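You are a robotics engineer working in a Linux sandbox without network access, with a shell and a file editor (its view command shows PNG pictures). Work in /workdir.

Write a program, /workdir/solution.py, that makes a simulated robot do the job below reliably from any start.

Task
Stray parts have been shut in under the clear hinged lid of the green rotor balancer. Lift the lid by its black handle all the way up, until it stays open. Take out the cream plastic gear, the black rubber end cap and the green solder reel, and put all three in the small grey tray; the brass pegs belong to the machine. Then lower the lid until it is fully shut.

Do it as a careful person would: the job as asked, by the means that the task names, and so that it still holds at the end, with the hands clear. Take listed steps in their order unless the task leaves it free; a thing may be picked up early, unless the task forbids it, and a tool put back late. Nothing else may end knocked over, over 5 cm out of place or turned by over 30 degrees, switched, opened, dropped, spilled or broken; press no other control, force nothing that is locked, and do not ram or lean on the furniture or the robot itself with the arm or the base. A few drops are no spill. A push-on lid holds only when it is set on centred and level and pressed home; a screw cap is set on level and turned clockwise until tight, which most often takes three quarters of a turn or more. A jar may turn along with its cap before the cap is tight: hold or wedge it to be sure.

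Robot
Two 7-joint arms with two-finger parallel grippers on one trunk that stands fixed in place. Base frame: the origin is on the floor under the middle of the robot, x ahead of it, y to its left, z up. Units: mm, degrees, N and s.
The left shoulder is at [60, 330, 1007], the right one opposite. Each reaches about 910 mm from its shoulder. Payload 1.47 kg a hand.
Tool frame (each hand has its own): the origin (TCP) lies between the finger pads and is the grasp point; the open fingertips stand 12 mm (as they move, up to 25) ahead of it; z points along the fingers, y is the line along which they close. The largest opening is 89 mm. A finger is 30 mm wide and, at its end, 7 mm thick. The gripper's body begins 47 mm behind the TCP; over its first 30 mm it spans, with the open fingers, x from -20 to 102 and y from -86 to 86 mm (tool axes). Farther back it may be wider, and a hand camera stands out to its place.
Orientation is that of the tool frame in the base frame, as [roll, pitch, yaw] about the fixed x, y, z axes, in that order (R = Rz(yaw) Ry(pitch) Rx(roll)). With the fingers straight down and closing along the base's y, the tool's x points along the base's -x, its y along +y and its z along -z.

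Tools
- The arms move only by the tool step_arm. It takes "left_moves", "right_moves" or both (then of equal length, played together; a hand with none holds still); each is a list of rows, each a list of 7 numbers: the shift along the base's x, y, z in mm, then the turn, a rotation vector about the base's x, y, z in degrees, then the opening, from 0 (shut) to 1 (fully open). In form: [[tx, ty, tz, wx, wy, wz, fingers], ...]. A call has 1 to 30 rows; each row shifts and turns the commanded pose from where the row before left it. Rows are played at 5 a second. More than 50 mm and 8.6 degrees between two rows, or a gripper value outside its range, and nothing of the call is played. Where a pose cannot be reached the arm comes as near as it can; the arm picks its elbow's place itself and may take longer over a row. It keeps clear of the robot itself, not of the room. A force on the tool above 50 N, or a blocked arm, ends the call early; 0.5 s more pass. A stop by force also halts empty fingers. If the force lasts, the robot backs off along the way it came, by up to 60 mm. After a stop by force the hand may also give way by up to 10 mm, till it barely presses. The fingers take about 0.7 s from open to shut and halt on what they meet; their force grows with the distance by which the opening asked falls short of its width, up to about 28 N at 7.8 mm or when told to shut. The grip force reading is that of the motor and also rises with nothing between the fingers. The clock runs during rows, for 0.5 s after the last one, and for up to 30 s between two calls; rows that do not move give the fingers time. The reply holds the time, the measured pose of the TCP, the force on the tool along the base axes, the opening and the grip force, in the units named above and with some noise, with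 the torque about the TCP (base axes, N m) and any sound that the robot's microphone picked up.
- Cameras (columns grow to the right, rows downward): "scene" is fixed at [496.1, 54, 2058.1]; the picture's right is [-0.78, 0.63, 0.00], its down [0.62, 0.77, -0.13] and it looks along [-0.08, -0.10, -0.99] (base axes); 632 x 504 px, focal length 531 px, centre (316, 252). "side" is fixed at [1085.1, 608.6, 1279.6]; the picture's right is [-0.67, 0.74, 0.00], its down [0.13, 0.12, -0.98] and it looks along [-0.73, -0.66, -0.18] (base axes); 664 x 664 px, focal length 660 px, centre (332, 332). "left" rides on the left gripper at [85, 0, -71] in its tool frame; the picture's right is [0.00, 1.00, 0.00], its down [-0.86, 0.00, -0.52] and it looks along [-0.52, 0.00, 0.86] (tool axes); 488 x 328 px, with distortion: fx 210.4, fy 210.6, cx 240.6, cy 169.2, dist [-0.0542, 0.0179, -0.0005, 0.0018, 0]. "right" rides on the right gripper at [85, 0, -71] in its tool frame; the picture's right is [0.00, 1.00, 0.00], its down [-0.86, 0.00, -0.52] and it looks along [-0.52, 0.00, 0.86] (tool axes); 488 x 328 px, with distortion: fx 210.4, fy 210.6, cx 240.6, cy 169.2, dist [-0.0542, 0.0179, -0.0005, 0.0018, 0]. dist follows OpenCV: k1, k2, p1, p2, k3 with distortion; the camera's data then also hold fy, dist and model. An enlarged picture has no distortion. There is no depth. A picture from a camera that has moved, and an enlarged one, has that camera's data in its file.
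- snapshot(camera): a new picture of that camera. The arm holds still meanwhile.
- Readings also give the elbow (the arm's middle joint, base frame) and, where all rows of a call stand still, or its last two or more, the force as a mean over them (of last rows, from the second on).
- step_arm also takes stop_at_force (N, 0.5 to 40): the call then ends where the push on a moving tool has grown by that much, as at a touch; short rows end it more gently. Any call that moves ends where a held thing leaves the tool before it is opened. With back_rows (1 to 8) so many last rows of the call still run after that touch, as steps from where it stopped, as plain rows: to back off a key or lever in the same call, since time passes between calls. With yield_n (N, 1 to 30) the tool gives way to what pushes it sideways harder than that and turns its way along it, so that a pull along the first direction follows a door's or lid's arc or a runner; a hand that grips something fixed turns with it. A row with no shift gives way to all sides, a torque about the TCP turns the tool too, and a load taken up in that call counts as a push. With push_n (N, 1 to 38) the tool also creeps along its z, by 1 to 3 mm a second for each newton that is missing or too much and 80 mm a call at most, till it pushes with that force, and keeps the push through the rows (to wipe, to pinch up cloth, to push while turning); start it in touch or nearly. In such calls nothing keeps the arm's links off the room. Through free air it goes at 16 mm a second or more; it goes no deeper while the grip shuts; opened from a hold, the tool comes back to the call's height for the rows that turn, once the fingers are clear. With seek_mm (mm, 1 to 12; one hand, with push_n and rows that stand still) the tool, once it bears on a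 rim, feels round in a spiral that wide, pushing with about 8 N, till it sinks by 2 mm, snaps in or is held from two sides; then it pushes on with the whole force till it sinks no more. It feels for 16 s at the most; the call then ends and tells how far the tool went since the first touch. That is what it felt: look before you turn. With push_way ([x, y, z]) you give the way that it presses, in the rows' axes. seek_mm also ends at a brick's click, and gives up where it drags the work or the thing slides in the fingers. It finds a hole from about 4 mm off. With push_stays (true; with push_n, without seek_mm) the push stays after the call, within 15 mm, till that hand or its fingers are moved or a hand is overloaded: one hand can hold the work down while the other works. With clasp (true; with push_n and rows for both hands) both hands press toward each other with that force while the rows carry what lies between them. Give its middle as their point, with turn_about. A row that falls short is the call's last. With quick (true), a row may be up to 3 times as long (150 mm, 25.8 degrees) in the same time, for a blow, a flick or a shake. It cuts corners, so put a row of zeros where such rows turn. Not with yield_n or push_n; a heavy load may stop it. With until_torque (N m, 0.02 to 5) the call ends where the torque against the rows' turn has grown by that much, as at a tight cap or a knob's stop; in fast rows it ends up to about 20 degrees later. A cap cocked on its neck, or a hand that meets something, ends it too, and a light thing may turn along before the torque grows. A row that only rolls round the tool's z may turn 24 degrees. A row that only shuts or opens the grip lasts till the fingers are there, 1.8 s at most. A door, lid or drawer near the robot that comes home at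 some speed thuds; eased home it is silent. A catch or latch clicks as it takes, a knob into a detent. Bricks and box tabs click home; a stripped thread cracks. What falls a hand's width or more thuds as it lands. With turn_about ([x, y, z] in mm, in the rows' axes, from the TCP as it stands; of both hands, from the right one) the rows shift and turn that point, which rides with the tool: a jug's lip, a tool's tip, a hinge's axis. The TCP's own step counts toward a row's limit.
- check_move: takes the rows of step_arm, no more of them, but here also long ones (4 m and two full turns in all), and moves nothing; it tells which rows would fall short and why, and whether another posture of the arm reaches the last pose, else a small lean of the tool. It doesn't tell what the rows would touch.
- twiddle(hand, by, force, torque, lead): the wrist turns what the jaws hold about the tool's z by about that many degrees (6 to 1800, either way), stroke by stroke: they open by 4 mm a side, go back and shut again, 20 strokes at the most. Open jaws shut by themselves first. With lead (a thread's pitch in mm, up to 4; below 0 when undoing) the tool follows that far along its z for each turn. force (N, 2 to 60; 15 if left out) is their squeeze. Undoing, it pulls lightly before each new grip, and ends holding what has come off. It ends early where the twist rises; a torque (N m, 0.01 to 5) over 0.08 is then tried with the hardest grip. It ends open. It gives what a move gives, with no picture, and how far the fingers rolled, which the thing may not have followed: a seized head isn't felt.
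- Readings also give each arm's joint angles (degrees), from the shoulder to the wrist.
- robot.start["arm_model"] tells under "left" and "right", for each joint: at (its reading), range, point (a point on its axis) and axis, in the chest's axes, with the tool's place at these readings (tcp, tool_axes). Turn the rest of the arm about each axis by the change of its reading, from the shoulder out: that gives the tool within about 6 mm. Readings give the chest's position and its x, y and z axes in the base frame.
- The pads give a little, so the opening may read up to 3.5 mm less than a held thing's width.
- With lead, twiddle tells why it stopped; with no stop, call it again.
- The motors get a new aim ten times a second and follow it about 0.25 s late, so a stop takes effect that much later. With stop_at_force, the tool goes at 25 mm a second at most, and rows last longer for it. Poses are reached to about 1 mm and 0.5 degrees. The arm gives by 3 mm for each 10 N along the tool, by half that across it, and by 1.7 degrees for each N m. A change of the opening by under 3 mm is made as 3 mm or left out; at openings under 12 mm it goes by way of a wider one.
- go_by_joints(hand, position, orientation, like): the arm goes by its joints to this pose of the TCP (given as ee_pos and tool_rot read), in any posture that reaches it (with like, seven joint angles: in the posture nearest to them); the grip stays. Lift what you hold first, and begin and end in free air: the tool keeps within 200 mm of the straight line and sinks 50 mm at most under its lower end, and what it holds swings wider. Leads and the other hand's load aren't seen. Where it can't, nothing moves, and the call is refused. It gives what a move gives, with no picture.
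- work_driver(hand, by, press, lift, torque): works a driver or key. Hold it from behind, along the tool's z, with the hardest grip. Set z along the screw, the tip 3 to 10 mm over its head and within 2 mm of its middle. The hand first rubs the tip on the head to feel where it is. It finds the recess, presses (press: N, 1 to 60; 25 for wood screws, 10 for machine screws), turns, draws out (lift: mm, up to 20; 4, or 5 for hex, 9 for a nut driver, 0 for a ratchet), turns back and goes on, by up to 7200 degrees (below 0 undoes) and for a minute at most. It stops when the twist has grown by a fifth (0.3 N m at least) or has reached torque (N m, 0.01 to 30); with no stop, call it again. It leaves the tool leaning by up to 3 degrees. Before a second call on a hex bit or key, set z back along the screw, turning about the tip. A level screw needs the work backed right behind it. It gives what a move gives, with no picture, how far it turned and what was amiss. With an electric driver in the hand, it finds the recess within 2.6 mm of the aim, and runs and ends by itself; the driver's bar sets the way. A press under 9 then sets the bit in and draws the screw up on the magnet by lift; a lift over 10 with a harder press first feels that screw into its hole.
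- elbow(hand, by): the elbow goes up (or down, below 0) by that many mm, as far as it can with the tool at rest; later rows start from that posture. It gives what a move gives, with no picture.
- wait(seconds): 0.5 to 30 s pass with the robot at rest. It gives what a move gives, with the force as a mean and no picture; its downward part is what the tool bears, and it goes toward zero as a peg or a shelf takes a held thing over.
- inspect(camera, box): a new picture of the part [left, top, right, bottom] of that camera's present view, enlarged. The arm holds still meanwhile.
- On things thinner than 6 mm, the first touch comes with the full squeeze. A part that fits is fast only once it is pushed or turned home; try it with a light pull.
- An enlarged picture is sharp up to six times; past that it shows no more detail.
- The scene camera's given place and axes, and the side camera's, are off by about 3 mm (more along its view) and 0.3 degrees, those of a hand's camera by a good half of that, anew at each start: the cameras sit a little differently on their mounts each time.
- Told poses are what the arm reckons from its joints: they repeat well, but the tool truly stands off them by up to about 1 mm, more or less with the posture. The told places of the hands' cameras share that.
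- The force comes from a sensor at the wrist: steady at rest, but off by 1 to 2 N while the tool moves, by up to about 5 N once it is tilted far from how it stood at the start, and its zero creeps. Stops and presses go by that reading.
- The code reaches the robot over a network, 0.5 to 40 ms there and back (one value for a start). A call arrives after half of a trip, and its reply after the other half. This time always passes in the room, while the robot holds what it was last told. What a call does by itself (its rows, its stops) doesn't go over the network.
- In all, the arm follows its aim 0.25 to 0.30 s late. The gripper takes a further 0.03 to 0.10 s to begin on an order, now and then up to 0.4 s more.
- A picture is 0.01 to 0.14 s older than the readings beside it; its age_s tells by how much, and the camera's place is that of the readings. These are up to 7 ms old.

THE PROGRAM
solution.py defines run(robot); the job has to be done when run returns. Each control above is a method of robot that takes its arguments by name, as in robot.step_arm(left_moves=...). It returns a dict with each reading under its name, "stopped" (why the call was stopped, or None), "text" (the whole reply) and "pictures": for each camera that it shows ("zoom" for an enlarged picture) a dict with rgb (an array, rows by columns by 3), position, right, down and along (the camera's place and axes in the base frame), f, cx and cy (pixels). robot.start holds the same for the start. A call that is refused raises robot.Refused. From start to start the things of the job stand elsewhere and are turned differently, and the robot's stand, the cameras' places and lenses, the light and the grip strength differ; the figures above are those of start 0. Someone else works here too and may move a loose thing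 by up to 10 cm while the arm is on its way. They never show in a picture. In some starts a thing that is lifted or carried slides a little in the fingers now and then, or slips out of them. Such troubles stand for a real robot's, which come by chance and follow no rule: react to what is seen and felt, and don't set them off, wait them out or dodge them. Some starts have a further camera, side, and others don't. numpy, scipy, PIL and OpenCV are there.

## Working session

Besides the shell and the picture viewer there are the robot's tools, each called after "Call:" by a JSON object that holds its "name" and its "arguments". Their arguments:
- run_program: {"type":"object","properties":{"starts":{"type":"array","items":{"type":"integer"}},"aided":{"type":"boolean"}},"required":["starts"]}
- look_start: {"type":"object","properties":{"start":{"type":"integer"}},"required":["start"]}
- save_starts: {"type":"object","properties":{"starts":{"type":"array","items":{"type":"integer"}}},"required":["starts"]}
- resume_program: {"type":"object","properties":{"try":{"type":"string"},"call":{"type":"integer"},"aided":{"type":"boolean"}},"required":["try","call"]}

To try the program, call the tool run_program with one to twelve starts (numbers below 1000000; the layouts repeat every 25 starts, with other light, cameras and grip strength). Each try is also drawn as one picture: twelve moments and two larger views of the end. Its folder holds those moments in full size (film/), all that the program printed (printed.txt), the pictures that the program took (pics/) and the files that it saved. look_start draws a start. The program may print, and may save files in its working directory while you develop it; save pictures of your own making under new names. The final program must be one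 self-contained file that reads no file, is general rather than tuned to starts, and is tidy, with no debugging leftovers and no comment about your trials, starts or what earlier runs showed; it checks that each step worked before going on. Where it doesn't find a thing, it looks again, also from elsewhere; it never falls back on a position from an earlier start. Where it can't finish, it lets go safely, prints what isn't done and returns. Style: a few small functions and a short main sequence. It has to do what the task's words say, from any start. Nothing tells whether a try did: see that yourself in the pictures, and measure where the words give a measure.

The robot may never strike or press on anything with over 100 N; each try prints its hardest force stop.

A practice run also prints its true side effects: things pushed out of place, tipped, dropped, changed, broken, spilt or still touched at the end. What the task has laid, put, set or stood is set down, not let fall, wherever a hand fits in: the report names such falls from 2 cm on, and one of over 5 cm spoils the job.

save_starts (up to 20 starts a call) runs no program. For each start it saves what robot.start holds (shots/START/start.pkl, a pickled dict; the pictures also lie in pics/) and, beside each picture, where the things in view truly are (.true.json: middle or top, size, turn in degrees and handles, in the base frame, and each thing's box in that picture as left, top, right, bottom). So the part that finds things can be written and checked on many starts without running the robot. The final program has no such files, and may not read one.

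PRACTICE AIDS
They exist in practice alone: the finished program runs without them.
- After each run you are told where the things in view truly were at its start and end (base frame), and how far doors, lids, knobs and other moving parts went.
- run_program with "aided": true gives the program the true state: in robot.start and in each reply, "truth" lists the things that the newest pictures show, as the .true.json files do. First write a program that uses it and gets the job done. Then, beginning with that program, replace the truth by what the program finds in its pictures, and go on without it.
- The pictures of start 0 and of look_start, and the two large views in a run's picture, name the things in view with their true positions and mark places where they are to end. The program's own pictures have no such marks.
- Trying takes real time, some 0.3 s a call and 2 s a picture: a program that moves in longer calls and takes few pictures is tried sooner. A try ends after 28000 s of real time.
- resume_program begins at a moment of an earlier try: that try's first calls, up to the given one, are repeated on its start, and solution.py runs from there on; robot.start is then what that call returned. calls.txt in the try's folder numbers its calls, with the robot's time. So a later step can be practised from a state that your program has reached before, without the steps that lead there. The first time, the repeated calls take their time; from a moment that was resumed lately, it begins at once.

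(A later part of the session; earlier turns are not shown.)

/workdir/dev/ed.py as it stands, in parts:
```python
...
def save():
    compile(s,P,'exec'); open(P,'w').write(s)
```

View /workdir/dev/ends.png

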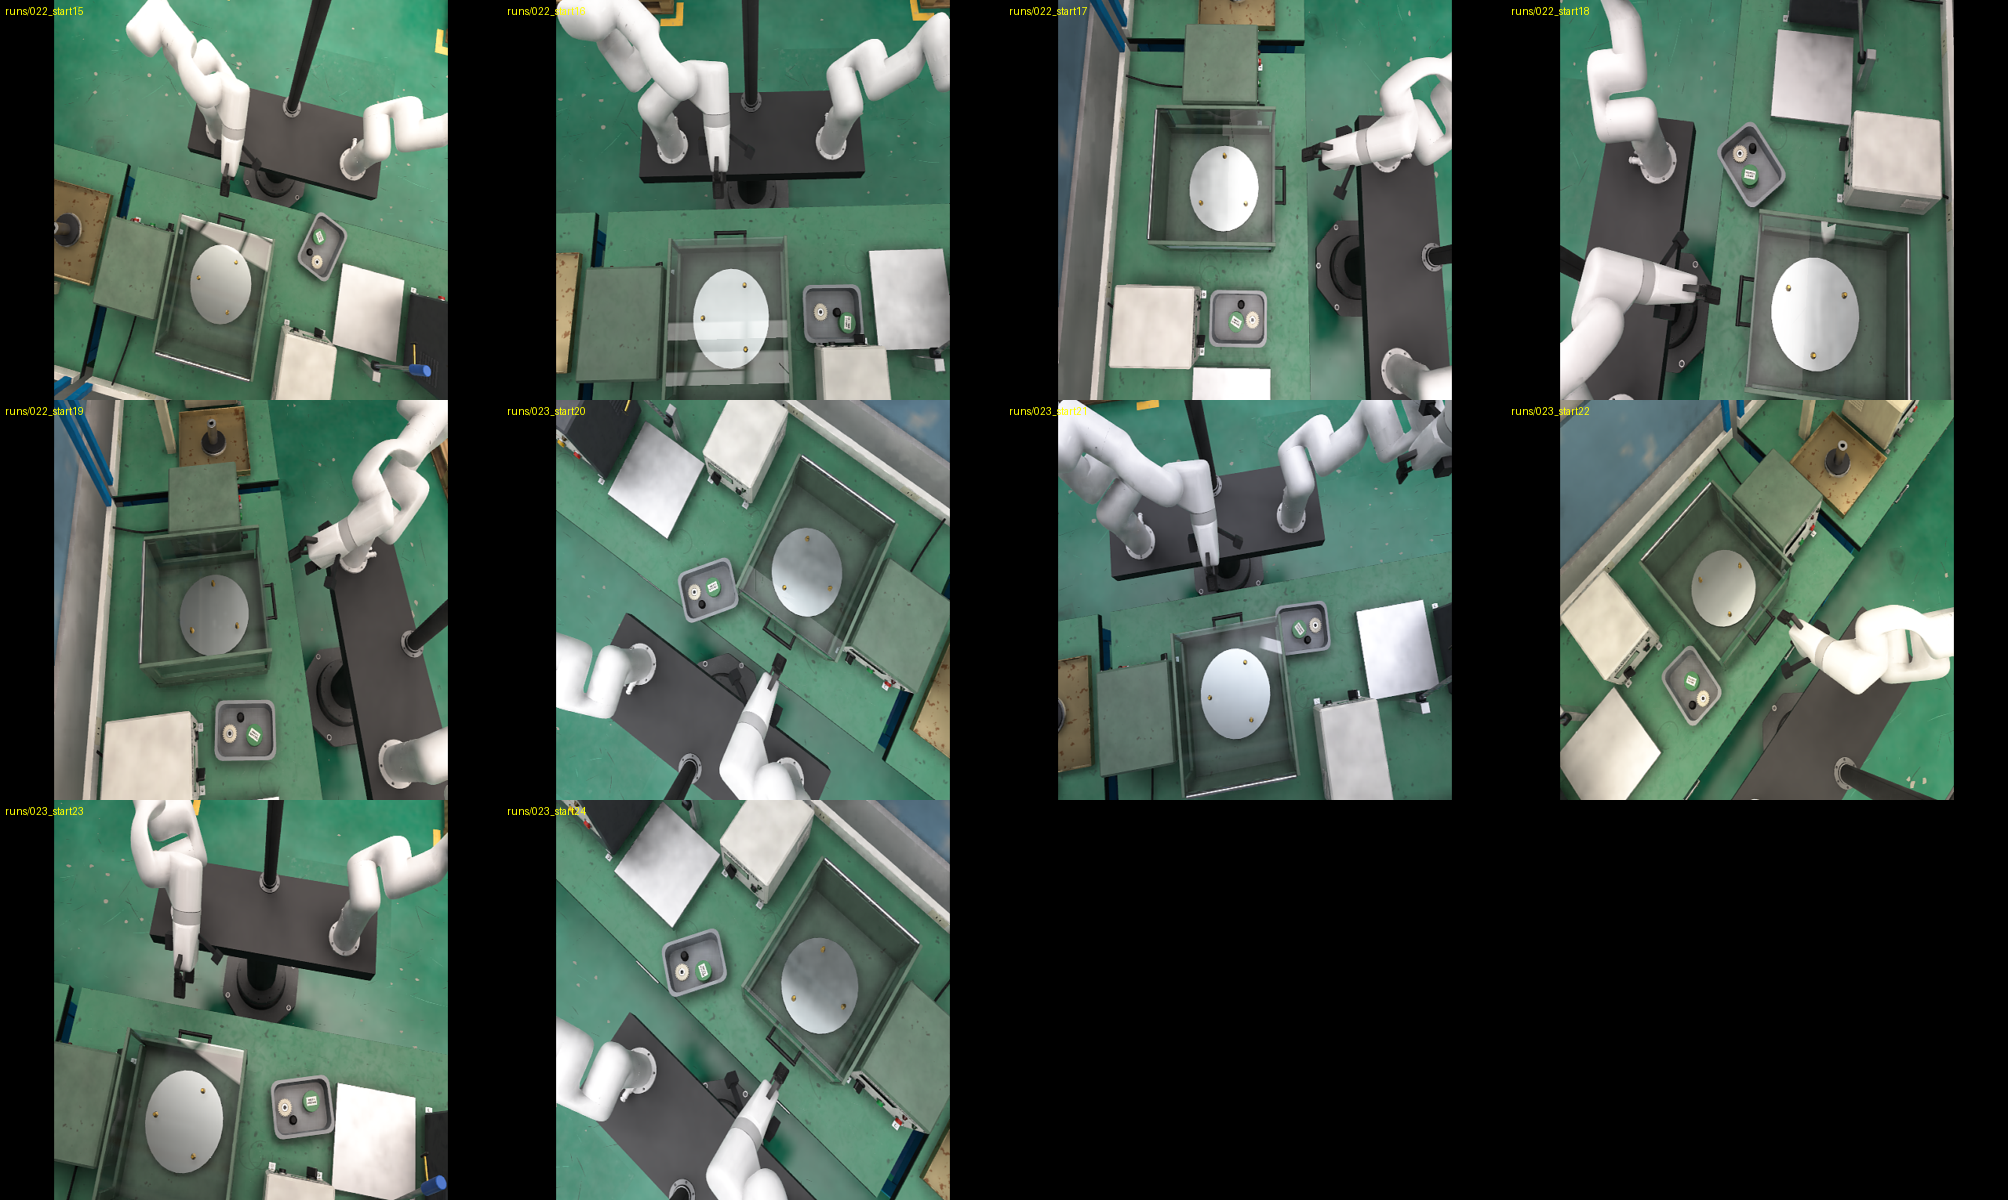

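```bash
cd /workdir && python3 - <<'EOF'
from PIL import Image, ImageDraw
sel=[('023_start20',n) for n in ('140','144','158','165')]+[('023_start22',n) for n in ('104','108','122','129')]
W,H=440,300
sheet=Image.new('RGB',(W*4,H*2))
for i,(r,n) in enumerate(sel):
    im=Image.open(f'runs/{r}/pics/{n}_zoom.png').convert('RGB'); im.thumbnail((W,H))
    ImageDraw.Draw(im).text((5,5),f'{r} {n}',fill=(255,255,0)); sheet.paste(im,((i%4)*W,(i//4)*H))
sheet.save('dev/m1.png')
EOF
sed -n 116,130p runs/023_start20/calls.txt; echo; sed -n 86,100p runs/023_start22/calls.txt
```

```text
116 205.0 s snapshot
117 205.0 s inspect
118 207.7 s step_arm
119 212.2 s step_arm
120 215.8 s step_arm
121 216.8 s wait
122 218.0 s step_arm
123 219.3 s step_arm
124 222.6 s step_arm
125 223.6 s wait
126 225.1 s step_arm
127 227.1 s step_arm
128 227.1 s snapshot
129 227.1 s inspect
130 231.7 s step_arm

86 147.4 s snapshot
87 147.4 s inspect
88 152.0 s step_arm
89 156.6 s step_arm
90 159.6 s step_arm
91 160.6 s wait
92 161.8 s step_arm
93 163.5 s step_arm
94 165.1 s step_arm
95 166.6 s step_arm
96 168.2 s step_arm
97 169.7 s step_arm
98 169.7 s snapshot
99 169.8 s inspect
100 174.6 s step_arm
```

View /workdir/dev/m1.png

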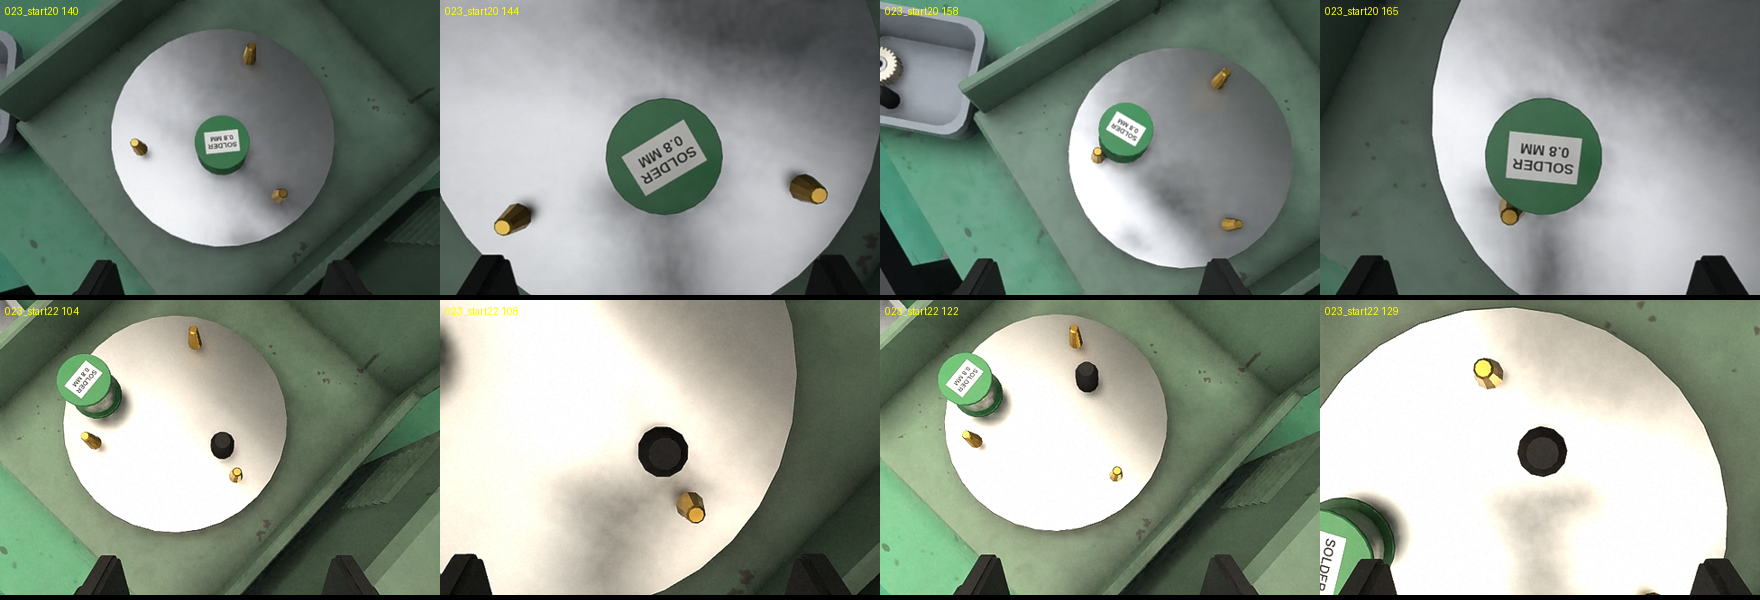

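Call:
{"name": "run_program", "arguments": {"starts": [5000,5001,5002,5003,5004,5005,5006,5007,5008,5009,5010,5011], "aided": false}}

```text
start 5000: the program ran to its end; ended at 294 s after 159 calls; force stops 0; side effects: none; picture: runs/024_start5000/film.png
truly, at the start (base frame, mm): rotor balancer guard middle [580.0, -180.0, 983.0], turned to -0.0 degrees (shut 0.0, open 95.0); nylon planet gear middle [626.0, -162.0, 872.0], turned 164.0 degrees; parts tray middle [576.0, 151.0, 826.0], turned -52.0 degrees; axle end cap middle [664.0, -258.0, 878.0], turned 106.0 degrees; solder reel middle [589.0, -244.0, 881.0], turned -166.0 degrees; gauss meter probe arm middle [667.0, 450.0, 1096.0], turned to 75.0 degrees (shut 0.0, open 75.0); rotor balancer power switch middle [478.0, -429.0, 870.0], turned to -0.0 degrees (shut 0.0, open 90.0); rotor balancer start button middle [483.0, -505.0, 870.0], slid to -0.0 (shut 0.0, open 4.0)
truly, at the end (base frame, mm): rotor balancer guard middle [580.0, -180.0, 983.0], turned to -0.0 degrees (shut 0.0, open 95.0); nylon planet gear middle [551.0, 202.0, 811.0], turned -95.0 degrees; parts tray middle [576.0, 151.0, 826.0], turned -52.0 degrees; axle end cap middle [527.0, 165.0, 817.0], turned 155.0 degrees; solder reel middle [583.0, 133.0, 820.0], turned -101.0 degrees; rotor balancer power switch middle [478.0, -429.0, 870.0], turned to -0.0 degrees (shut 0.0, open 90.0); rotor balancer spindle middle [610.0, -180.0, 860.0], turned to 0.2 degrees (shut 0.0, open 360.0); rotor balancer start button middle [483.0, -505.0, 870.0], slid to -0.0 (shut 0.0, open 4.0); magnetiser fire button middle [463.0, 661.0, 955.0], slid to -0.0 (shut 0.0, open 4.0); rotor bench rules drawer middle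 [473.0, -261.0, 686.0], slid to 0.0 (shut 0.0, open 332.0); magnetiser charge button middle [463.0, 727.0, 955.0], slid to -0.0 (shut 0.0, open 4.0)
truly, parts that move: rotor balancer guard turns from 0 (shut) to 95 (open) degrees: -0 at the start, -0 to 95 on the way, -0 at the end; gauss meter probe arm turns from 0 (shut) to 75 (open) degrees: 75 at the start, 75 to 75 on the way, 75 at the end; rotor balancer power switch turns from 0 (shut) to 90 (open) degrees: -0 at the start, -0 to -0 on the way, -0 at the end; rotor balancer start button slides from 0 (shut) to 4 (open) mm: -0 at the start, -0 to -0 on the way, -0 at the end; magnetiser fire button slides from 0 (shut) to 4 (open) mm: -0 at the start, -0 to -0 on the way, -0 at the end; magnetiser charge button slides from 0 (shut) to 4 (open) mm: -0 at the start, -0 to -0 on the way, -0 at the end; rotor balancer spindle turns from 0 (shut) to 360 (open) degrees: 0 at the start, 0 to 0.3 on the way, 0.2 at the end; rotor bench rules drawer slides from 0 (shut) to 332 (open) mm: 0 at the start, 0 to 0 on the way, 0 at the end
Done.

start 5001: the program ran to its end; ended at 310 s after 178 calls; force stops 0; side effects: none; picture: runs/024_start5001/film.png
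truly, at the start (base frame, mm): rotor balancer guard middle [580.0, -30.0, 983.0], turned to -0.0 degrees (shut 0.0, open 95.0); nylon planet gear middle [513.0, -15.0, 872.0], turned 47.0 degrees; parts tray middle [590.0, 258.0, 826.0], turned -171.0 degrees; axle end cap middle [574.0, -97.0, 878.0], turned -116.0 degrees; solder reel middle [688.0, -59.0, 881.0], turned -34.0 degrees; rotor balancer start button middle [483.0, -355.0, 870.0], slid to -0.0 (shut 0.0, open 4.0); rotor balancer power switch middle [478.0, -279.0, 870.0], turned to -0.0 degrees (shut 0.0, open 90.0); rotor balancer stop button middle [483.0, -426.0, 870.0], slid to -0.0 (shut 0.0, open 4.0)
truly, at the end (base frame, mm): rotor balancer guard middle [580.0, -30.0, 983.0], turned to -0.0 degrees (shut 0.0, open 95.0); nylon planet gear middle [536.0, 257.0, 810.0], turned 30.0 degrees; parts tray middle [590.0, 258.0, 826.0], turned -171.0 degrees; axle end cap middle [575.0, 231.0, 817.0], turned -107.0 degrees; solder reel middle [599.0, 271.0, 820.0], turned -11.0 degrees; rotor balancer power switch middle [478.0, -279.0, 870.0], turned to -0.0 degrees (shut 0.0, open 90.0); rotor balancer spindle middle [610.0, -30.0, 860.0], turned to 0.1 degrees (shut 0.0, open 360.0); rotor balancer start button middle [483.0, -355.0, 870.0], slid to -0.0 (shut 0.0, open 4.0); rotor bench rules drawer middle [473.0, -111.0, 686.0], slid to 0.0 (shut 0.0, open 332.0)
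truly, parts that move: rotor balancer guard turns from 0 (shut) to 95 (open) degrees: -0 at the start, -0 to 95 on the way, -0 at the end; rotor balancer start button slides from 0 (shut) to 4 (open) mm: -0 at the start, -0 to -0 on the way, -0 at the end; rotor balancer power switch turns from 0 (shut) to 90 (open) degrees: -0 at the start, -0 to -0 on the way, -0 at the end; rotor balancer stop button slides from 0 (shut) to 4 (open) mm: -0 at the start, -0 to -0 on the way, -0 at the end; rotor balancer spindle turns from 0 (shut) to 360 (open) degrees: 0 at the start, -0.2 to 0.1 on the way, 0.1 at the end; rotor bench rules drawer slides from 0 (shut) to 332 (open) mm: 0 at the start, 0 to 0 on the way, 0 at the end; gauss meter zero button slides from 0 (shut) to 4 (open) mm: -0 at the start, -0 to -0 on the way, -0 at the end; gauss meter power switch turns from 0 (shut) to 90 (open) degrees: -0 at the start, -0 to -0 on the way, -0 at the end
Done.

start 5002: the program ran to its end; ended at 327 s after 184 calls; force stops 0; side effects: none; picture: runs/024_start5002/film.png
truly, at the start (base frame, mm): rotor balancer guard middle [630.0, -130.0, 983.0], turned to -0.0 degrees (shut 0.0, open 95.0); nylon planet gear middle [581.0, -122.0, 872.0], turned 10.0 degrees; parts tray middle [514.0, 236.0, 825.0], turned 134.0 degrees; axle end cap middle [673.0, -106.0, 878.0], turned 63.0 degrees; solder reel middle [671.0, -191.0, 881.0], turned -90.0 degrees; rotor balancer power switch middle [528.0, -379.0, 870.0], turned to -0.0 degrees (shut 0.0, open 90.0); rotor balancer start button middle [533.0, -455.0, 870.0], slid to -0.0 (shut 0.0, open 4.0); gauss meter probe arm middle [717.0, 500.0, 1096.0], turned to 75.0 degrees (shut 0.0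, open 75.0)
truly, at the end (base frame, mm): rotor balancer guard middle [630.0, -130.0, 983.0], turned to -0.0 degrees (shut 0.0, open 95.0); nylon planet gear middle [475.0, 268.0, 810.0], turned 66.0 degrees; parts tray middle [514.0, 236.0, 825.0], turned 134.0 degrees; axle end cap middle [511.0, 291.0, 816.0], turned 86.0 degrees; solder reel middle [514.0, 202.0, 819.0], turned -79.0 degrees; rotor balancer power switch middle [528.0, -379.0, 870.0], turned to -0.0 degrees (shut 0.0, open 90.0); rotor balancer spindle middle [660.0, -130.0, 860.0], turned to -0.1 degrees (shut 0.0, open 360.0); rotor balancer start button middle [533.0, -455.0, 870.0], slid to -0.0 (shut 0.0, open 4.0); rotor bench rules drawer middle [523.0, -211.0, 686.0], slid to 0.0 (shut 0.0, open 332.0)
truly, parts that move: rotor balancer guard turns from 0 (shut) to 95 (open) degrees: -0 at the start, -0 to 95 on the way, -0 at the end; rotor balancer power switch turns from 0 (shut) to 90 (open) degrees: -0 at the start, -0 to -0 on the way, -0 at the end; rotor balancer start button slides from 0 (shut) to 4 (open) mm: -0 at the start, -0 to -0 on the way, -0 at the end; gauss meter probe arm turns from 0 (shut) to 75 (open) degrees: 75 at the start, 75 to 75 on the way, 75 at the end; rotor balancer spindle turns from 0 (shut) to 360 (open) degrees: 0 at the start, -0.1 to 0 on the way, -0.1 at the end; rotor bench rules drawer slides from 0 (shut) to 332 (open) mm: 0 at the start, 0 to 0 on the way, 0 at the end; rotor balancer stop button slides from 0 (shut) to 4 (open) mm: -0 at the start, -0 to -0 on the way, -0 at the end; gauss meter zero button slides from 0 (shut) to 4 (open) mm: -0 at the start, -0 to -0 on the way, -0 at the end
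Done.

start 5003: the program ran to its end; ended at 314 s after 176 calls; force stops 0; side effects: none; picture: runs/024_start5003/film.png
truly, at the start (base frame, mm): rotor balancer guard middle [580.0, -80.0, 983.0], turned to -0.0 degrees (shut 0.0, open 95.0); nylon planet gear middle [564.0, -36.0, 872.0], turned -3.0 degrees; parts tray middle [516.0, 232.0, 825.0], turned 126.0 degrees; axle end cap middle [608.0, -108.0, 878.0], turned -94.0 degrees; solder reel middle [675.0, -107.0, 881.0], turned 107.0 degrees; rotor balancer power switch middle [478.0, -329.0, 870.0], turned to -0.0 degrees (shut 0.0, open 90.0); rotor balancer start button middle [483.0, -405.0, 870.0], slid to -0.0 (shut 0.0, open 4.0); rotor balancer stop button middle [483.0, -476.0, 870.0], slid to -0.0 (shut 0.0, open 4.0); gauss meter probe arm middle [667.0, 550.0, 1096.0], turned to 75.0 degrees (shut 0.0, open 75.0)
truly, at the end (base frame, mm): rotor balancer guard middle [580.0, -80.0, 983.0], turned to -0.0 degrees (shut 0.0, open 95.0); nylon planet gear middle [491.0, 286.0, 810.0], turned 88.0 degrees; parts tray middle [516.0, 232.0, 825.0], turned 126.0 degrees; axle end cap middle [463.0, 255.0, 816.0], turned -66.0 degrees; solder reel middle [514.0, 218.0, 819.0], turned 133.0 degrees; rotor balancer power switch middle [478.0, -329.0, 870.0], turned to -0.0 degrees (shut 0.0, open 90.0); rotor balancer spindle middle [610.0, -80.0, 860.0], turned to -0.0 degrees (shut 0.0, open 360.0); rotor balancer start button middle [483.0, -405.0, 870.0], slid to -0.0 (shut 0.0, open 4.0); rotor bench rules drawer middle [473.0, -161.0, 686.0], slid to 0.0 (shut 0.0, open 332.0); magnetiser fire button middle [463.0, 761.0, 955.0], slid to -0.0 (shut 0.0,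 open 4.0)
truly, parts that move: rotor balancer guard turns from 0 (shut) to 95 (open) degrees: -0 at the start, -0 to 95 on the way, -0 at the end; rotor balancer power switch turns from 0 (shut) to 90 (open) degrees: -0 at the start, -0 to -0 on the way, -0 at the end; rotor balancer start button slides from 0 (shut) to 4 (open) mm: -0 at the start, -0 to -0 on the way, -0 at the end; rotor balancer stop button slides from 0 (shut) to 4 (open) mm: -0 at the start, -0 to -0 on the way, -0 at the end; gauss meter probe arm turns from 0 (shut) to 75 (open) degrees: 75 at the start, 75 to 75 on the way, 75 at the end; magnetiser fire button slides from 0 (shut) to 4 (open) mm: -0 at the start, -0 to -0 on the way, -0 at the end; rotor balancer spindle turns from 0 (shut) to 360 (open) degrees: -0 at the start, -0 to -0 on the way, -0 at the end; rotor bench rules drawer slides from 0 (shut) to 332 (open) mm: 0 at the start, 0 to 0 on the way, 0 at the end
Done.

start 5004: the program ran to its end; ended at 311 s after 176 calls; force stops 0; side effects: none; picture: runs/024_start5004/film.png
truly, at the start (base frame, mm): rotor balancer guard middle [630.0, -130.0, 983.0], turned to -0.0 degrees (shut 0.0, open 95.0); nylon planet gear middle [630.0, -47.0, 872.0], turned 53.0 degrees; parts tray middle [467.0, 170.0, 825.0], turned 91.0 degrees; axle end cap middle [700.0, -28.0, 878.0], turned 79.0 degrees; solder reel middle [741.0, -160.0, 881.0], turned 174.0 degrees; rotor balancer power switch middle [528.0, -379.0, 870.0], turned to -0.0 degrees (shut 0.0, open 90.0); rotor balancer start button middle [533.0, -455.0, 870.0], slid to -0.0 (shut 0.0, open 4.0); gauss meter probe arm middle [717.0, 500.0, 1096.0], turned to 75.0 degrees (shut 0.0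, open 75.0)
truly, at the end (base frame, mm): rotor balancer guard middle [630.0, -130.0, 983.0], turned to -0.0 degrees (shut 0.0, open 95.0); nylon planet gear middle [479.0, 225.0, 810.0], turned 109.0 degrees; parts tray middle [467.0, 170.0, 825.0], turned 91.0 degrees; axle end cap middle [431.0, 206.0, 816.0], turned 55.0 degrees; solder reel middle [479.0, 159.0, 819.0], turned -155.0 degrees; rotor balancer power switch middle [528.0, -379.0, 870.0], turned to -0.0 degrees (shut 0.0, open 90.0); rotor balancer spindle middle [660.0, -130.0, 860.0], turned to -0.1 degrees (shut 0.0, open 360.0); rotor balancer start button middle [533.0, -455.0, 870.0], slid to -0.0 (shut 0.0, open 4.0); rotor bench rules drawer middle [523.0, -211.0, 686.0], slid to 0.0 (shut 0.0, open 332.0)
truly, parts that move: rotor balancer guard turns from 0 (shut) to 95 (open) degrees: -0 at the start, -0 to 95 on the way, -0 at the end; rotor balancer power switch turns from 0 (shut) to 90 (open) degrees: -0 at the start, -0 to -0 on the way, -0 at the end; rotor balancer start button slides from 0 (shut) to 4 (open) mm: -0 at the start, -0 to -0 on the way, -0 at the end; gauss meter probe arm turns from 0 (shut) to 75 (open) degrees: 75 at the start, 75 to 75 on the way, 75 at the end; rotor balancer spindle turns from 0 (shut) to 360 (open) degrees: -0 at the start, -0.1 to -0 on the way, -0.1 at the end; rotor bench rules drawer slides from 0 (shut) to 332 (open) mm: 0 at the start, 0 to 0 on the way, 0 at the end; rotor balancer stop button slides from 0 (shut) to 4 (open) mm: -0 at the start, -0 to -0 on the way, -0 at the end; gauss meter zero button slides from 0 (shut) to 4 (open) mm: -0 at the start, -0 to -0 on the way, -0 at the end
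Done.

start 5005: the program ran to its end; ended at 304 s after 177 calls; force stops 0; side effects: none; picture: runs/024_start5005/film.png
truly, at the start (base frame, mm): rotor balancer guard middle [630.0, -30.0, 983.0], turned to -0.0 degrees (shut 0.0, open 95.0); nylon planet gear middle [575.0, -29.0, 872.0], turned -42.0 degrees; parts tray middle [526.0, 277.0, 825.0], turned -175.0 degrees; axle end cap middle [665.0, -68.0, 878.0], turned -151.0 degrees; solder reel middle [703.0, 14.0, 881.0], turned -8.0 degrees; rotor balancer power switch middle [528.0, -279.0, 870.0], turned to -0.0 degrees (shut 0.0, open 90.0); rotor balancer start button middle [533.0, -355.0, 870.0], slid to -0.0 (shut 0.0, open 4.0); rotor balancer stop button middle [533.0, -426.0, 870.0], slid to -0.0 (shut 0.0, open 4.0)
truly, at the end (base frame, mm): rotor balancer guard middle [630.0, -30.0, 983.0], turned to -0.0 degrees (shut 0.0, open 95.0); nylon planet gear middle [471.0, 279.0, 810.0], turned -69.0 degrees; parts tray middle [526.0, 277.0, 825.0], turned -175.0 degrees; axle end cap middle [510.0, 252.0, 816.0], turned 179.0 degrees; solder reel middle [537.0, 291.0, 819.0], turned 18.0 degrees; rotor balancer power switch middle [528.0, -279.0, 870.0], turned to -0.0 degrees (shut 0.0, open 90.0); rotor balancer spindle middle [660.0, -30.0, 860.0], turned to 0.1 degrees (shut 0.0, open 360.0); rotor balancer start button middle [533.0, -355.0, 870.0], slid to -0.0 (shut 0.0, open 4.0); rotor bench rules drawer middle [523.0, -111.0, 686.0], slid to 0.0 (shut 0.0, open 332.0)
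truly, parts that move: rotor balancer guard turns from 0 (shut) to 95 (open) degrees: -0 at the start, -0 to 95 on the way, -0 at the end; rotor balancer power switch turns from 0 (shut) to 90 (open) degrees: -0 at the start, -0 to -0 on the way, -0 at the end; rotor balancer start button slides from 0 (shut) to 4 (open) mm: -0 at the start, -0 to -0 on the way, -0 at the end; rotor balancer stop button slides from 0 (shut) to 4 (open) mm: -0 at the start, -0 to -0 on the way, -0 at the end; rotor balancer spindle turns from 0 (shut) to 360 (open) degrees: 0 at the start, 0 to 0.1 on the way, 0.1 at the end; rotor bench rules drawer slides from 0 (shut) to 332 (open) mm: 0 at the start, 0 to 0 on the way, 0 at the end; gauss meter zero button slides from 0 (shut) to 4 (open) mm: -0 at the start, -0 to -0 on the way, -0 at the end; gauss meter power switch turns from 0 (shut) to 90 (open) degrees: -0 at the start, -0 to -0 on the way, -0 at the end
Done.

start 5006: the program ran to its end; ended at 316 s after 177 calls; force stops 0; side effects: none; picture: runs/024_start5006/film.png
truly, at the start (base frame, mm): rotor balancer guard middle [580.0, -80.0, 983.0], turned to -0.0 degrees (shut 0.0, open 95.0); nylon planet gear middle [525.0, -71.0, 872.0], turned 139.0 degrees; parts tray middle [391.0, 322.0, 825.0], turned 58.0 degrees; axle end cap middle [589.0, -173.0, 878.0], turned 129.0 degrees; solder reel middle [659.0, -88.0, 881.0], turned 21.0 degrees; rotor balancer power switch middle [478.0, -329.0, 870.0], turned to -0.0 degrees (shut 0.0, open 90.0); rotor balancer start button middle [483.0, -405.0, 870.0], slid to -0.0 (shut 0.0, open 4.0); rotor balancer stop button middle [483.0, -476.0, 870.0], slid to -0.0 (shut 0.0, open 4.0);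 gauss meter probe arm middle [667.0, 550.0, 1096.0], turned to 75.0 degrees (shut 0.0, open 75.0)
truly, at the end (base frame, mm): rotor balancer guard middle [580.0, -80.0, 983.0], turned to -0.0 degrees (shut 0.0, open 95.0); nylon planet gear middle [369.0, 272.0, 810.0], turned 153.0 degrees; parts tray middle [391.0, 322.0, 825.0], turned 58.0 degrees; axle end cap middle [343.0, 310.0, 816.0], turned -92.0 degrees; solder reel middle [394.0, 326.0, 819.0], turned 61.0 degrees; rotor balancer power switch middle [478.0, -329.0, 870.0], turned to -0.0 degrees (shut 0.0, open 90.0); rotor balancer spindle middle [610.0, -80.0, 860.0], turned to 0.1 degrees (shut 0.0, open 360.0); rotor balancer start button middle [483.0, -405.0, 870.0], slid to -0.0 (shut 0.0, open 4.0); rotor bench rules drawer middle [473.0, -161.0, 686.0], slid to 0.0 (shut 0.0, open 332.0); magnetiser fire button middle [463.0, 761.0, 955.0], slid to -0.0 (shut 0.0, open 4.0)
truly, parts that move: rotor balancer guard turns from 0 (shut) to 95 (open) degrees: -0 at the start, -0 to 95 on the way, -0 at the end; rotor balancer power switch turns from 0 (shut) to 90 (open) degrees: -0 at the start, -0 to -0 on the way, -0 at the end; rotor balancer start button slides from 0 (shut) to 4 (open) mm: -0 at the start, -0 to -0 on the way, -0 at the end; rotor balancer stop button slides from 0 (shut) to 4 (open) mm: -0 at the start, -0 to -0 on the way, -0 at the end; gauss meter probe arm turns from 0 (shut) to 75 (open) degrees: 75 at the start, 75 to 75 on the way, 75 at the end; magnetiser fire button slides from 0 (shut) to 4 (open) mm: -0 at the start, -0 to -0 on the way, -0 at the end; rotor balancer spindle turns from 0 (shut) to 360 (open) degrees: -0 at the start, -0.1 to 0.1 on the way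, 0.1 at the end; rotor bench rules drawer slides from 0 (shut) to 332 (open) mm: 0 at the start, 0 to 0 on the way, 0 at the end
Done.

start 5007: the program ran to its end; ended at 301 s after 160 calls; force stops 0; side effects: none; picture: runs/024_start5007/film.png
truly, at the start (base frame, mm): rotor balancer guard middle [580.0, -180.0, 983.0], turned to -0.0 degrees (shut 0.0, open 95.0); nylon planet gear middle [697.0, -165.0, 872.0], turned -10.0 degrees; parts tray middle [565.0, 103.0, 825.0], turned 89.0 degrees; axle end cap middle [619.0, -102.0, 878.0], turned 123.0 degrees; solder reel middle [603.0, -200.0, 881.0], turned 143.0 degrees; gauss meter probe arm middle [667.0, 450.0, 1096.0], turned to 75.0 degrees (shut 0.0, open 75.0); rotor balancer power switch middle [478.0, -429.0, 870.0], turned to -0.0 degrees (shut 0.0, open 90.0); rotor balancer start button middle [483.0, -505.0, 870.0], slid to -0.0 (shut 0.0, open 4.0)
truly, at the end (base frame, mm): rotor balancer guard middle [580.0, -180.0, 983.0], turned to -0.0 degrees (shut 0.0, open 95.0); nylon planet gear middle [560.0, 156.0, 810.0], turned 117.0 degrees; parts tray middle [565.0, 103.0, 825.0], turned 89.0 degrees; axle end cap middle [590.0, 124.0, 816.0], turned -3.0 degrees; solder reel middle [577.0, 65.0, 819.0], turned 78.0 degrees; rotor balancer power switch middle [478.0, -429.0, 870.0], turned to -0.0 degrees (shut 0.0, open 90.0); rotor balancer spindle middle [610.0, -180.0, 860.0], turned to -0.0 degrees (shut 0.0, open 360.0); rotor balancer start button middle [483.0, -505.0, 870.0], slid to -0.0 (shut 0.0, open 4.0); magnetiser fire button middle [463.0, 661.0, 955.0], slid to -0.0 (shut 0.0, open 4.0); rotor bench rules drawer middle [473.0, -261.0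, 686.0], slid to 0.0 (shut 0.0, open 332.0); magnetiser charge button middle [463.0, 727.0, 955.0], slid to -0.0 (shut 0.0, open 4.0)
truly, parts that move: rotor balancer guard turns from 0 (shut) to 95 (open) degrees: -0 at the start, -0 to 95 on the way, -0 at the end; gauss meter probe arm turns from 0 (shut) to 75 (open) degrees: 75 at the start, 75 to 75 on the way, 75 at the end; rotor balancer power switch turns from 0 (shut) to 90 (open) degrees: -0 at the start, -0 to -0 on the way, -0 at the end; rotor balancer start button slides from 0 (shut) to 4 (open) mm: -0 at the start, -0 to -0 on the way, -0 at the end; magnetiser fire button slides from 0 (shut) to 4 (open) mm: -0 at the start, -0 to -0 on the way, -0 at the end; magnetiser charge button slides from 0 (shut) to 4 (open) mm: -0 at the start, -0 to -0 on the way, -0 at the end; rotor balancer spindle turns from 0 (shut) to 360 (open) degrees: 0 at the start, 0 to 0 on the way, -0 at the end; rotor bench rules drawer slides from 0 (shut) to 332 (open) mm: 0 at the start, 0 to 0 on the way, 0 at the end
Done.

start 5008: the program ran to its end; ended at 305 s after 176 calls; force stops 0; side effects: none; picture: runs/024_start5008/film.png
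truly, at the start (base frame, mm): rotor balancer guard middle [680.0, -130.0, 983.0], turned to -0.0 degrees (shut 0.0, open 95.0); nylon planet gear middle [692.0, -41.0, 872.0], turned 13.0 degrees; parts tray middle [535.0, 223.0, 825.0], turned 163.0 degrees; axle end cap middle [738.0, -219.0, 878.0], turned 110.0 degrees; solder reel middle [744.0, -139.0, 881.0], turned -69.0 degrees; rotor balancer power switch middle [578.0, -379.0, 870.0], turned to -0.0 degrees (shut 0.0, open 90.0)
truly, at the end (base frame, mm): rotor balancer guard middle [680.0, -130.0, 983.0], turned to -0.0 degrees (shut 0.0, open 95.0); nylon planet gear middle [589.0, 220.0, 810.0], turned -13.0 degrees; parts tray middle [535.0, 223.0, 825.0], turned 162.0 degrees; axle end cap middle [566.0, 182.0, 816.0], turned 164.0 degrees; solder reel middle [506.0, 215.0, 819.0], turned -27.0 degrees; rotor balancer power switch middle [578.0, -379.0, 870.0], turned to -0.0 degrees (shut 0.0, open 90.0); rotor balancer spindle middle [710.0, -130.0, 860.0], turned to 0.0 degrees (shut 0.0, open 360.0); rotor balancer start button middle [583.0, -455.0, 870.0], slid to -0.0 (shut 0.0, open 4.0); rotor bench rules drawer middle [573.0, -211.0, 686.0], slid to 0.0 (shut 0.0, open 332.0)
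truly, parts that move: rotor balancer guard turns from 0 (shut) to 95 (open) degrees: -0 at the start, -0 to 95 on the way, -0 at the end; rotor balancer power switch turns from 0 (shut) to 90 (open) degrees: -0 at the start, -0 to -0 on the way, -0 at the end; rotor balancer spindle turns from 0 (shut) to 360 (open) degrees: 0 at the start, -0.1 to 0 on the way, 0 at the end; rotor balancer start button slides from 0 (shut) to 4 (open) mm: -0 at the start, -0 to -0 on the way, -0 at the end; rotor bench rules drawer slides from 0 (shut) to 332 (open) mm: 0 at the start, 0 to 0 on the way, 0 at the end; rotor balancer stop button slides from 0 (shut) to 4 (open) mm: -0 at the start, -0 to -0 on the way, -0 at the end; gauss meter zero button slides from 0 (shut) to 4 (open) mm: -0 at the start, -0 to -0 on the way, -0 at the end; gauss meter power switch turns from 0 (shut) to 90 (open) degrees: -0 at the start, -0 to -0 on the way, -0 at the end
Done.

start 5009: the program ran to its end; ended at 309 s after 172 calls; force stops 0; side effects: none; picture: runs/024_start5009/film.png
truly, at the start (base frame, mm): rotor balancer guard middle [680.0, -180.0, 983.0], turned to -0.0 degrees (shut 0.0, open 95.0); nylon planet gear middle [668.0, -258.0, 872.0], turned -165.0 degrees; parts tray middle [517.0, 183.0, 825.0], turned -44.0 degrees; axle end cap middle [737.0, -277.0, 878.0], turned 29.0 degrees; solder reel middle [682.0, -105.0, 881.0], turned -27.0 degrees; rotor balancer power switch middle [578.0, -429.0, 870.0], turned to -0.0 degrees (shut 0.0, open 90.0)
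truly, at the end (base frame, mm): rotor balancer guard middle [680.0, -180.0, 983.0], turned to -0.0 degrees (shut 0.0, open 95.0); nylon planet gear middle [565.0, 152.0, 810.0], turned 156.0 degrees; parts tray middle [517.0, 183.0, 825.0], turned -44.0 degrees; axle end cap middle [524.0, 127.0, 816.0], turned 78.0 degrees; solder reel middle [477.0, 191.0, 819.0], turned -2.0 degrees; rotor balancer power switch middle [578.0, -429.0, 870.0], turned to -0.0 degrees (shut 0.0, open 90.0); rotor balancer spindle middle [710.0, -180.0, 860.0], turned to 0.1 degrees (shut 0.0, open 360.0); rotor balancer start button middle [583.0, -505.0, 870.0], slid to -0.0 (shut 0.0, open 4.0); rotor bench rules drawer middle [573.0, -261.0, 686.0], slid to 0.0 (shut 0.0, open 332.0)
truly, parts that move: rotor balancer guard turns from 0 (shut) to 95 (open) degrees: -0 at the start, -0 to 95 on the way, -0 at the end; rotor balancer power switch turns from 0 (shut) to 90 (open) degrees: -0 at the start, -0 to -0 on the way, -0 at the end; rotor balancer spindle turns from 0 (shut) to 360 (open) degrees: 0 at the start, 0 to 0.1 on the way, 0.1 at the end; rotor balancer start button slides from 0 (shut) to 4 (open) mm: -0 at the start, -0 to -0 on the way, -0 at the end; rotor bench rules drawer slides from 0 (shut) to 332 (open) mm: 0 at the start, 0 to 0 on the way, 0 at the end; rotor balancer stop button slides from 0 (shut) to 4 (open) mm: -0 at the start, -0 to -0 on the way, -0 at the end; gauss meter zero button slides from 0 (shut) to 4 (open) mm: -0 at the start, -0 to -0 on the way, -0 at the end; gauss meter power switch turns from 0 (shut) to 90 (open) degrees: -0 at the start, -0 to -0 on the way, -0 at the end
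Done.

start 5010: the program ran to its end; ended at 344 s after 195 calls; force stops 0; side effects: axle end cap was let fall 4 cm into its place; picture: runs/024_start5010/film.png
truly, at the start (base frame, mm): rotor balancer guard middle [680.0, -180.0, 983.0], turned to -0.0 degrees (shut 0.0, open 95.0); nylon planet gear middle [608.0, -169.0, 872.0], turned -170.0 degrees; parts tray middle [512.0, 193.0, 825.0], turned -174.0 degrees; axle end cap middle [772.0, -142.0, 878.0], turned -56.0 degrees; solder reel middle [719.0, -231.0, 881.0], turned -8.0 degrees; rotor balancer power switch middle [578.0, -429.0, 870.0], turned to -0.0 degrees (shut 0.0, open 90.0)
truly, at the end (base frame, mm): rotor balancer guard middle [680.0, -180.0, 983.0], turned to -0.0 degrees (shut 0.0, open 95.0); nylon planet gear middle [565.0, 211.0, 810.0], turned -177.0 degrees; parts tray middle [512.0, 193.0, 825.0], turned -174.0 degrees; axle end cap middle [537.0, 185.0, 817.0], turned -133.0 degrees; solder reel middle [483.0, 184.0, 819.0], turned 12.0 degrees; rotor balancer power switch middle [578.0, -429.0, 870.0], turned to -0.0 degrees (shut 0.0, open 90.0); rotor balancer spindle middle [710.0, -180.0, 860.0], turned to -0.0 degrees (shut 0.0, open 360.0); rotor balancer start button middle [583.0, -505.0, 870.0], slid to -0.0 (shut 0.0, open 4.0); rotor bench rules drawer middle [573.0, -261.0, 686.0], slid to 0.0 (shut 0.0, open 332.0)
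truly, parts that move: rotor balancer guard turns from 0 (shut) to 95 (open) degrees: -0 at the start, -0 to 95 on the way, -0 at the end; rotor balancer power switch turns from 0 (shut) to 90 (open) degrees: -0 at the start, -0 to -0 on the way, -0 at the end; rotor balancer spindle turns from 0 (shut) to 360 (open) degrees: -0 at the start, -0 to -0 on the way, -0 at the end; rotor balancer start button slides from 0 (shut) to 4 (open) mm: -0 at the start, -0 to -0 on the way, -0 at the end; rotor bench rules drawer slides from 0 (shut) to 332 (open) mm: 0 at the start, 0 to 0 on the way, 0 at the end; rotor balancer stop button slides from 0 (shut) to 4 (open) mm: -0 at the start, -0 to -0 on the way, -0 at the end; gauss meter zero button slides from 0 (shut) to 4 (open) mm: -0 at the start, -0 to -0 on the way, -0 at the end; gauss meter power switch turns from 0 (shut) to 90 (open) degrees: -0 at the start, -0 to -0 on the way, -0 at the end
Done.

start 5011: the program ran to its end; ended at 318 s after 175 calls; force stops 0; side effects: none; picture: runs/024_start5011/film.png
truly, at the start (base frame, mm): rotor balancer guard middle [580.0, -80.0, 983.0], turned to -0.0 degrees (shut 0.0, open 95.0); nylon planet gear middle [703.0, -99.0, 872.0], turned -112.0 degrees; parts tray middle [540.0, 231.0, 825.0], turned 23.0 degrees; axle end cap middle [611.0, -152.0, 878.0], turned 146.0 degrees; solder reel middle [531.0, -72.0, 881.0], turned 11.0 degrees; rotor balancer power switch middle [478.0, -329.0, 870.0], turned to -0.0 degrees (shut 0.0, open 90.0); rotor balancer start button middle [483.0, -405.0, 870.0], slid to -0.0 (shut 0.0, open 4.0); rotor balancer stop button middle [483.0, -476.0, 870.0], slid to -0.0 (shut 0.0, open 4.0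); gauss meter probe arm middle [667.0, 550.0, 1096.0], turned to 75.0 degrees (shut 0.0, open 75.0)
truly, at the end (base frame, mm): rotor balancer guard middle [580.0, -80.0, 983.0], turned to -0.0 degrees (shut 0.0, open 95.0); nylon planet gear middle [491.0, 208.0, 810.0], turned -98.0 degrees; parts tray middle [540.0, 231.0, 825.0], turned 23.0 degrees; axle end cap middle [516.0, 259.0, 816.0], turned 166.0 degrees; solder reel middle [578.0, 248.0, 819.0], turned 3.0 degrees; rotor balancer power switch middle [478.0, -329.0, 870.0], turned to -0.0 degrees (shut 0.0, open 90.0); rotor balancer spindle middle [610.0, -80.0, 860.0], turned to -0.1 degrees (shut 0.0, open 360.0); rotor balancer start button middle [483.0, -405.0, 870.0], slid to -0.0 (shut 0.0, open 4.0); rotor bench rules drawer middle [473.0, -161.0, 686.0], slid to 0.0 (shut 0.0, open 332.0); magnetiser fire button middle [463.0, 761.0, 955.0], slid to -0.0 (shut 0.0, open 4.0)
truly, parts that move: rotor balancer guard turns from 0 (shut) to 95 (open) degrees: -0 at the start, -0 to 95 on the way, -0 at the end; rotor balancer power switch turns from 0 (shut) to 90 (open) degrees: -0 at the start, -0 to -0 on the way, -0 at the end; rotor balancer start button slides from 0 (shut) to 4 (open) mm: -0 at the start, -0 to -0 on the way, -0 at the end; rotor balancer stop button slides from 0 (shut) to 4 (open) mm: -0 at the start, -0 to -0 on the way, -0 at the end; gauss meter probe arm turns from 0 (shut) to 75 (open) degrees: 75 at the start, 75 to 75 on the way, 75 at the end; magnetiser fire button slides from 0 (shut) to 4 (open) mm: -0 at the start, -0 to -0 on the way, -0 at the end; rotor balancer spindle turns from 0 (shut) to 360 (open) degrees: -0 at the start, -0.1 to 0.1 on the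 way, -0.1 at the end; rotor bench rules drawer slides from 0 (shut) to 332 (open) mm: 0 at the start, 0 to 0 on the way, 0 at the end
Done.
```

```bash
cd /workdir && r=runs/024_start5010; sed -n 84,150p $r/calls.txt | tr '\n' ';'; echo; ls $r/pics | grep zoom.png | tr '\n' ' '; python3 - <<'EOF'
from PIL import Image, ImageDraw
import glob
fs=sorted(glob.glob('runs/024_start5010/pics/*_zoom.png'))[9:25]
W,H=440,300
sheet=Image.new('RGB',(W*4,H*4))
for i,f in enumerate(fs):
    im=Image.open(f).convert('RGB'); im.thumbnail((W,H))
    ImageDraw.Draw(im).text((5,5),f[-12:],fill=(255,255,0)); sheet.paste(im,((i%4)*W,(i//4)*H))
sheet.save('dev/m1.png')
EOF
```

```text
84 141.2 s step_arm;85 141.2 s snapshot;86 141.2 s inspect;87 144.3 s go_by_joints;88 145.5 s step_arm;89 150.0 s step_arm;90 153.3 s step_arm;91 154.3 s wait;92 155.4 s step_arm;93 156.8 s step_arm;94 160.8 s step_arm;95 161.8 s wait;96 163.3 s step_arm;97 164.9 s step_arm;98 164.9 s snapshot;99 164.9 s inspect;100 169.3 s step_arm;101 169.3 s snapshot;102 169.3 s inspect;103 175.8 s step_arm;104 175.8 s snapshot;105 175.9 s inspect;106 179.7 s step_arm;107 184.2 s step_arm;108 187.3 s step_arm;109 188.3 s wait;110 189.4 s step_arm;111 190.8 s step_arm;112 199.1 s step_arm;113 202.6 s step_arm;114 202.6 s snapshot;115 202.6 s inspect;116 208.2 s step_arm;117 211.5 s step_arm;118 214.1 s step_arm;119 215.1 s wait;120 216.3 s step_arm;121 217.6 s step_arm;122 219.6 s step_arm;123 221.1 s step_arm;124 222.9 s step_arm;125 222.9 s snapshot;126 222.9 s inspect;127 228.2 s step_arm;128 228.3 s snapshot;129 228.3 s inspect;130 232.0 s step_arm;131 232.0 s snapshot;132 232.0 s inspect;133 235.3 s step_arm;134 239.9 s step_arm;135 243.5 s step_arm;136 244.5 s wait;137 245.6 s step_arm;138 247.2 s step_arm;139 254.3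 s step_arm;140 258.8 s step_arm;141 258.8 s snapshot;142 258.8 s inspect;143 262.3 s step_arm;144 265.6 s step_arm;145 268.1 s step_arm;146 269.1 s wait;147 270.3 s step_arm;148 271.6 s step_arm;149 273.6 s step_arm;150 275.1 s step_arm;
004_zoom.png 008_zoom.png 011_zoom.png 015_zoom.png 018_zoom.png 044_zoom.png 059_zoom.png 064_zoom.png 068_zoom.png 071_zoom.png 084_zoom.png 098_zoom.png 102_zoom.png 106_zoom.png 121_zoom.png 125_zoom.png 128_zoom.png 141_zoom.png 153_zoom.png 157_zoom.png 160_zoom.png 172_zoom.png 184_zoom.png 187_zoom.png 192_zoom.png 204_zoom.png 229_zoom.png 
```

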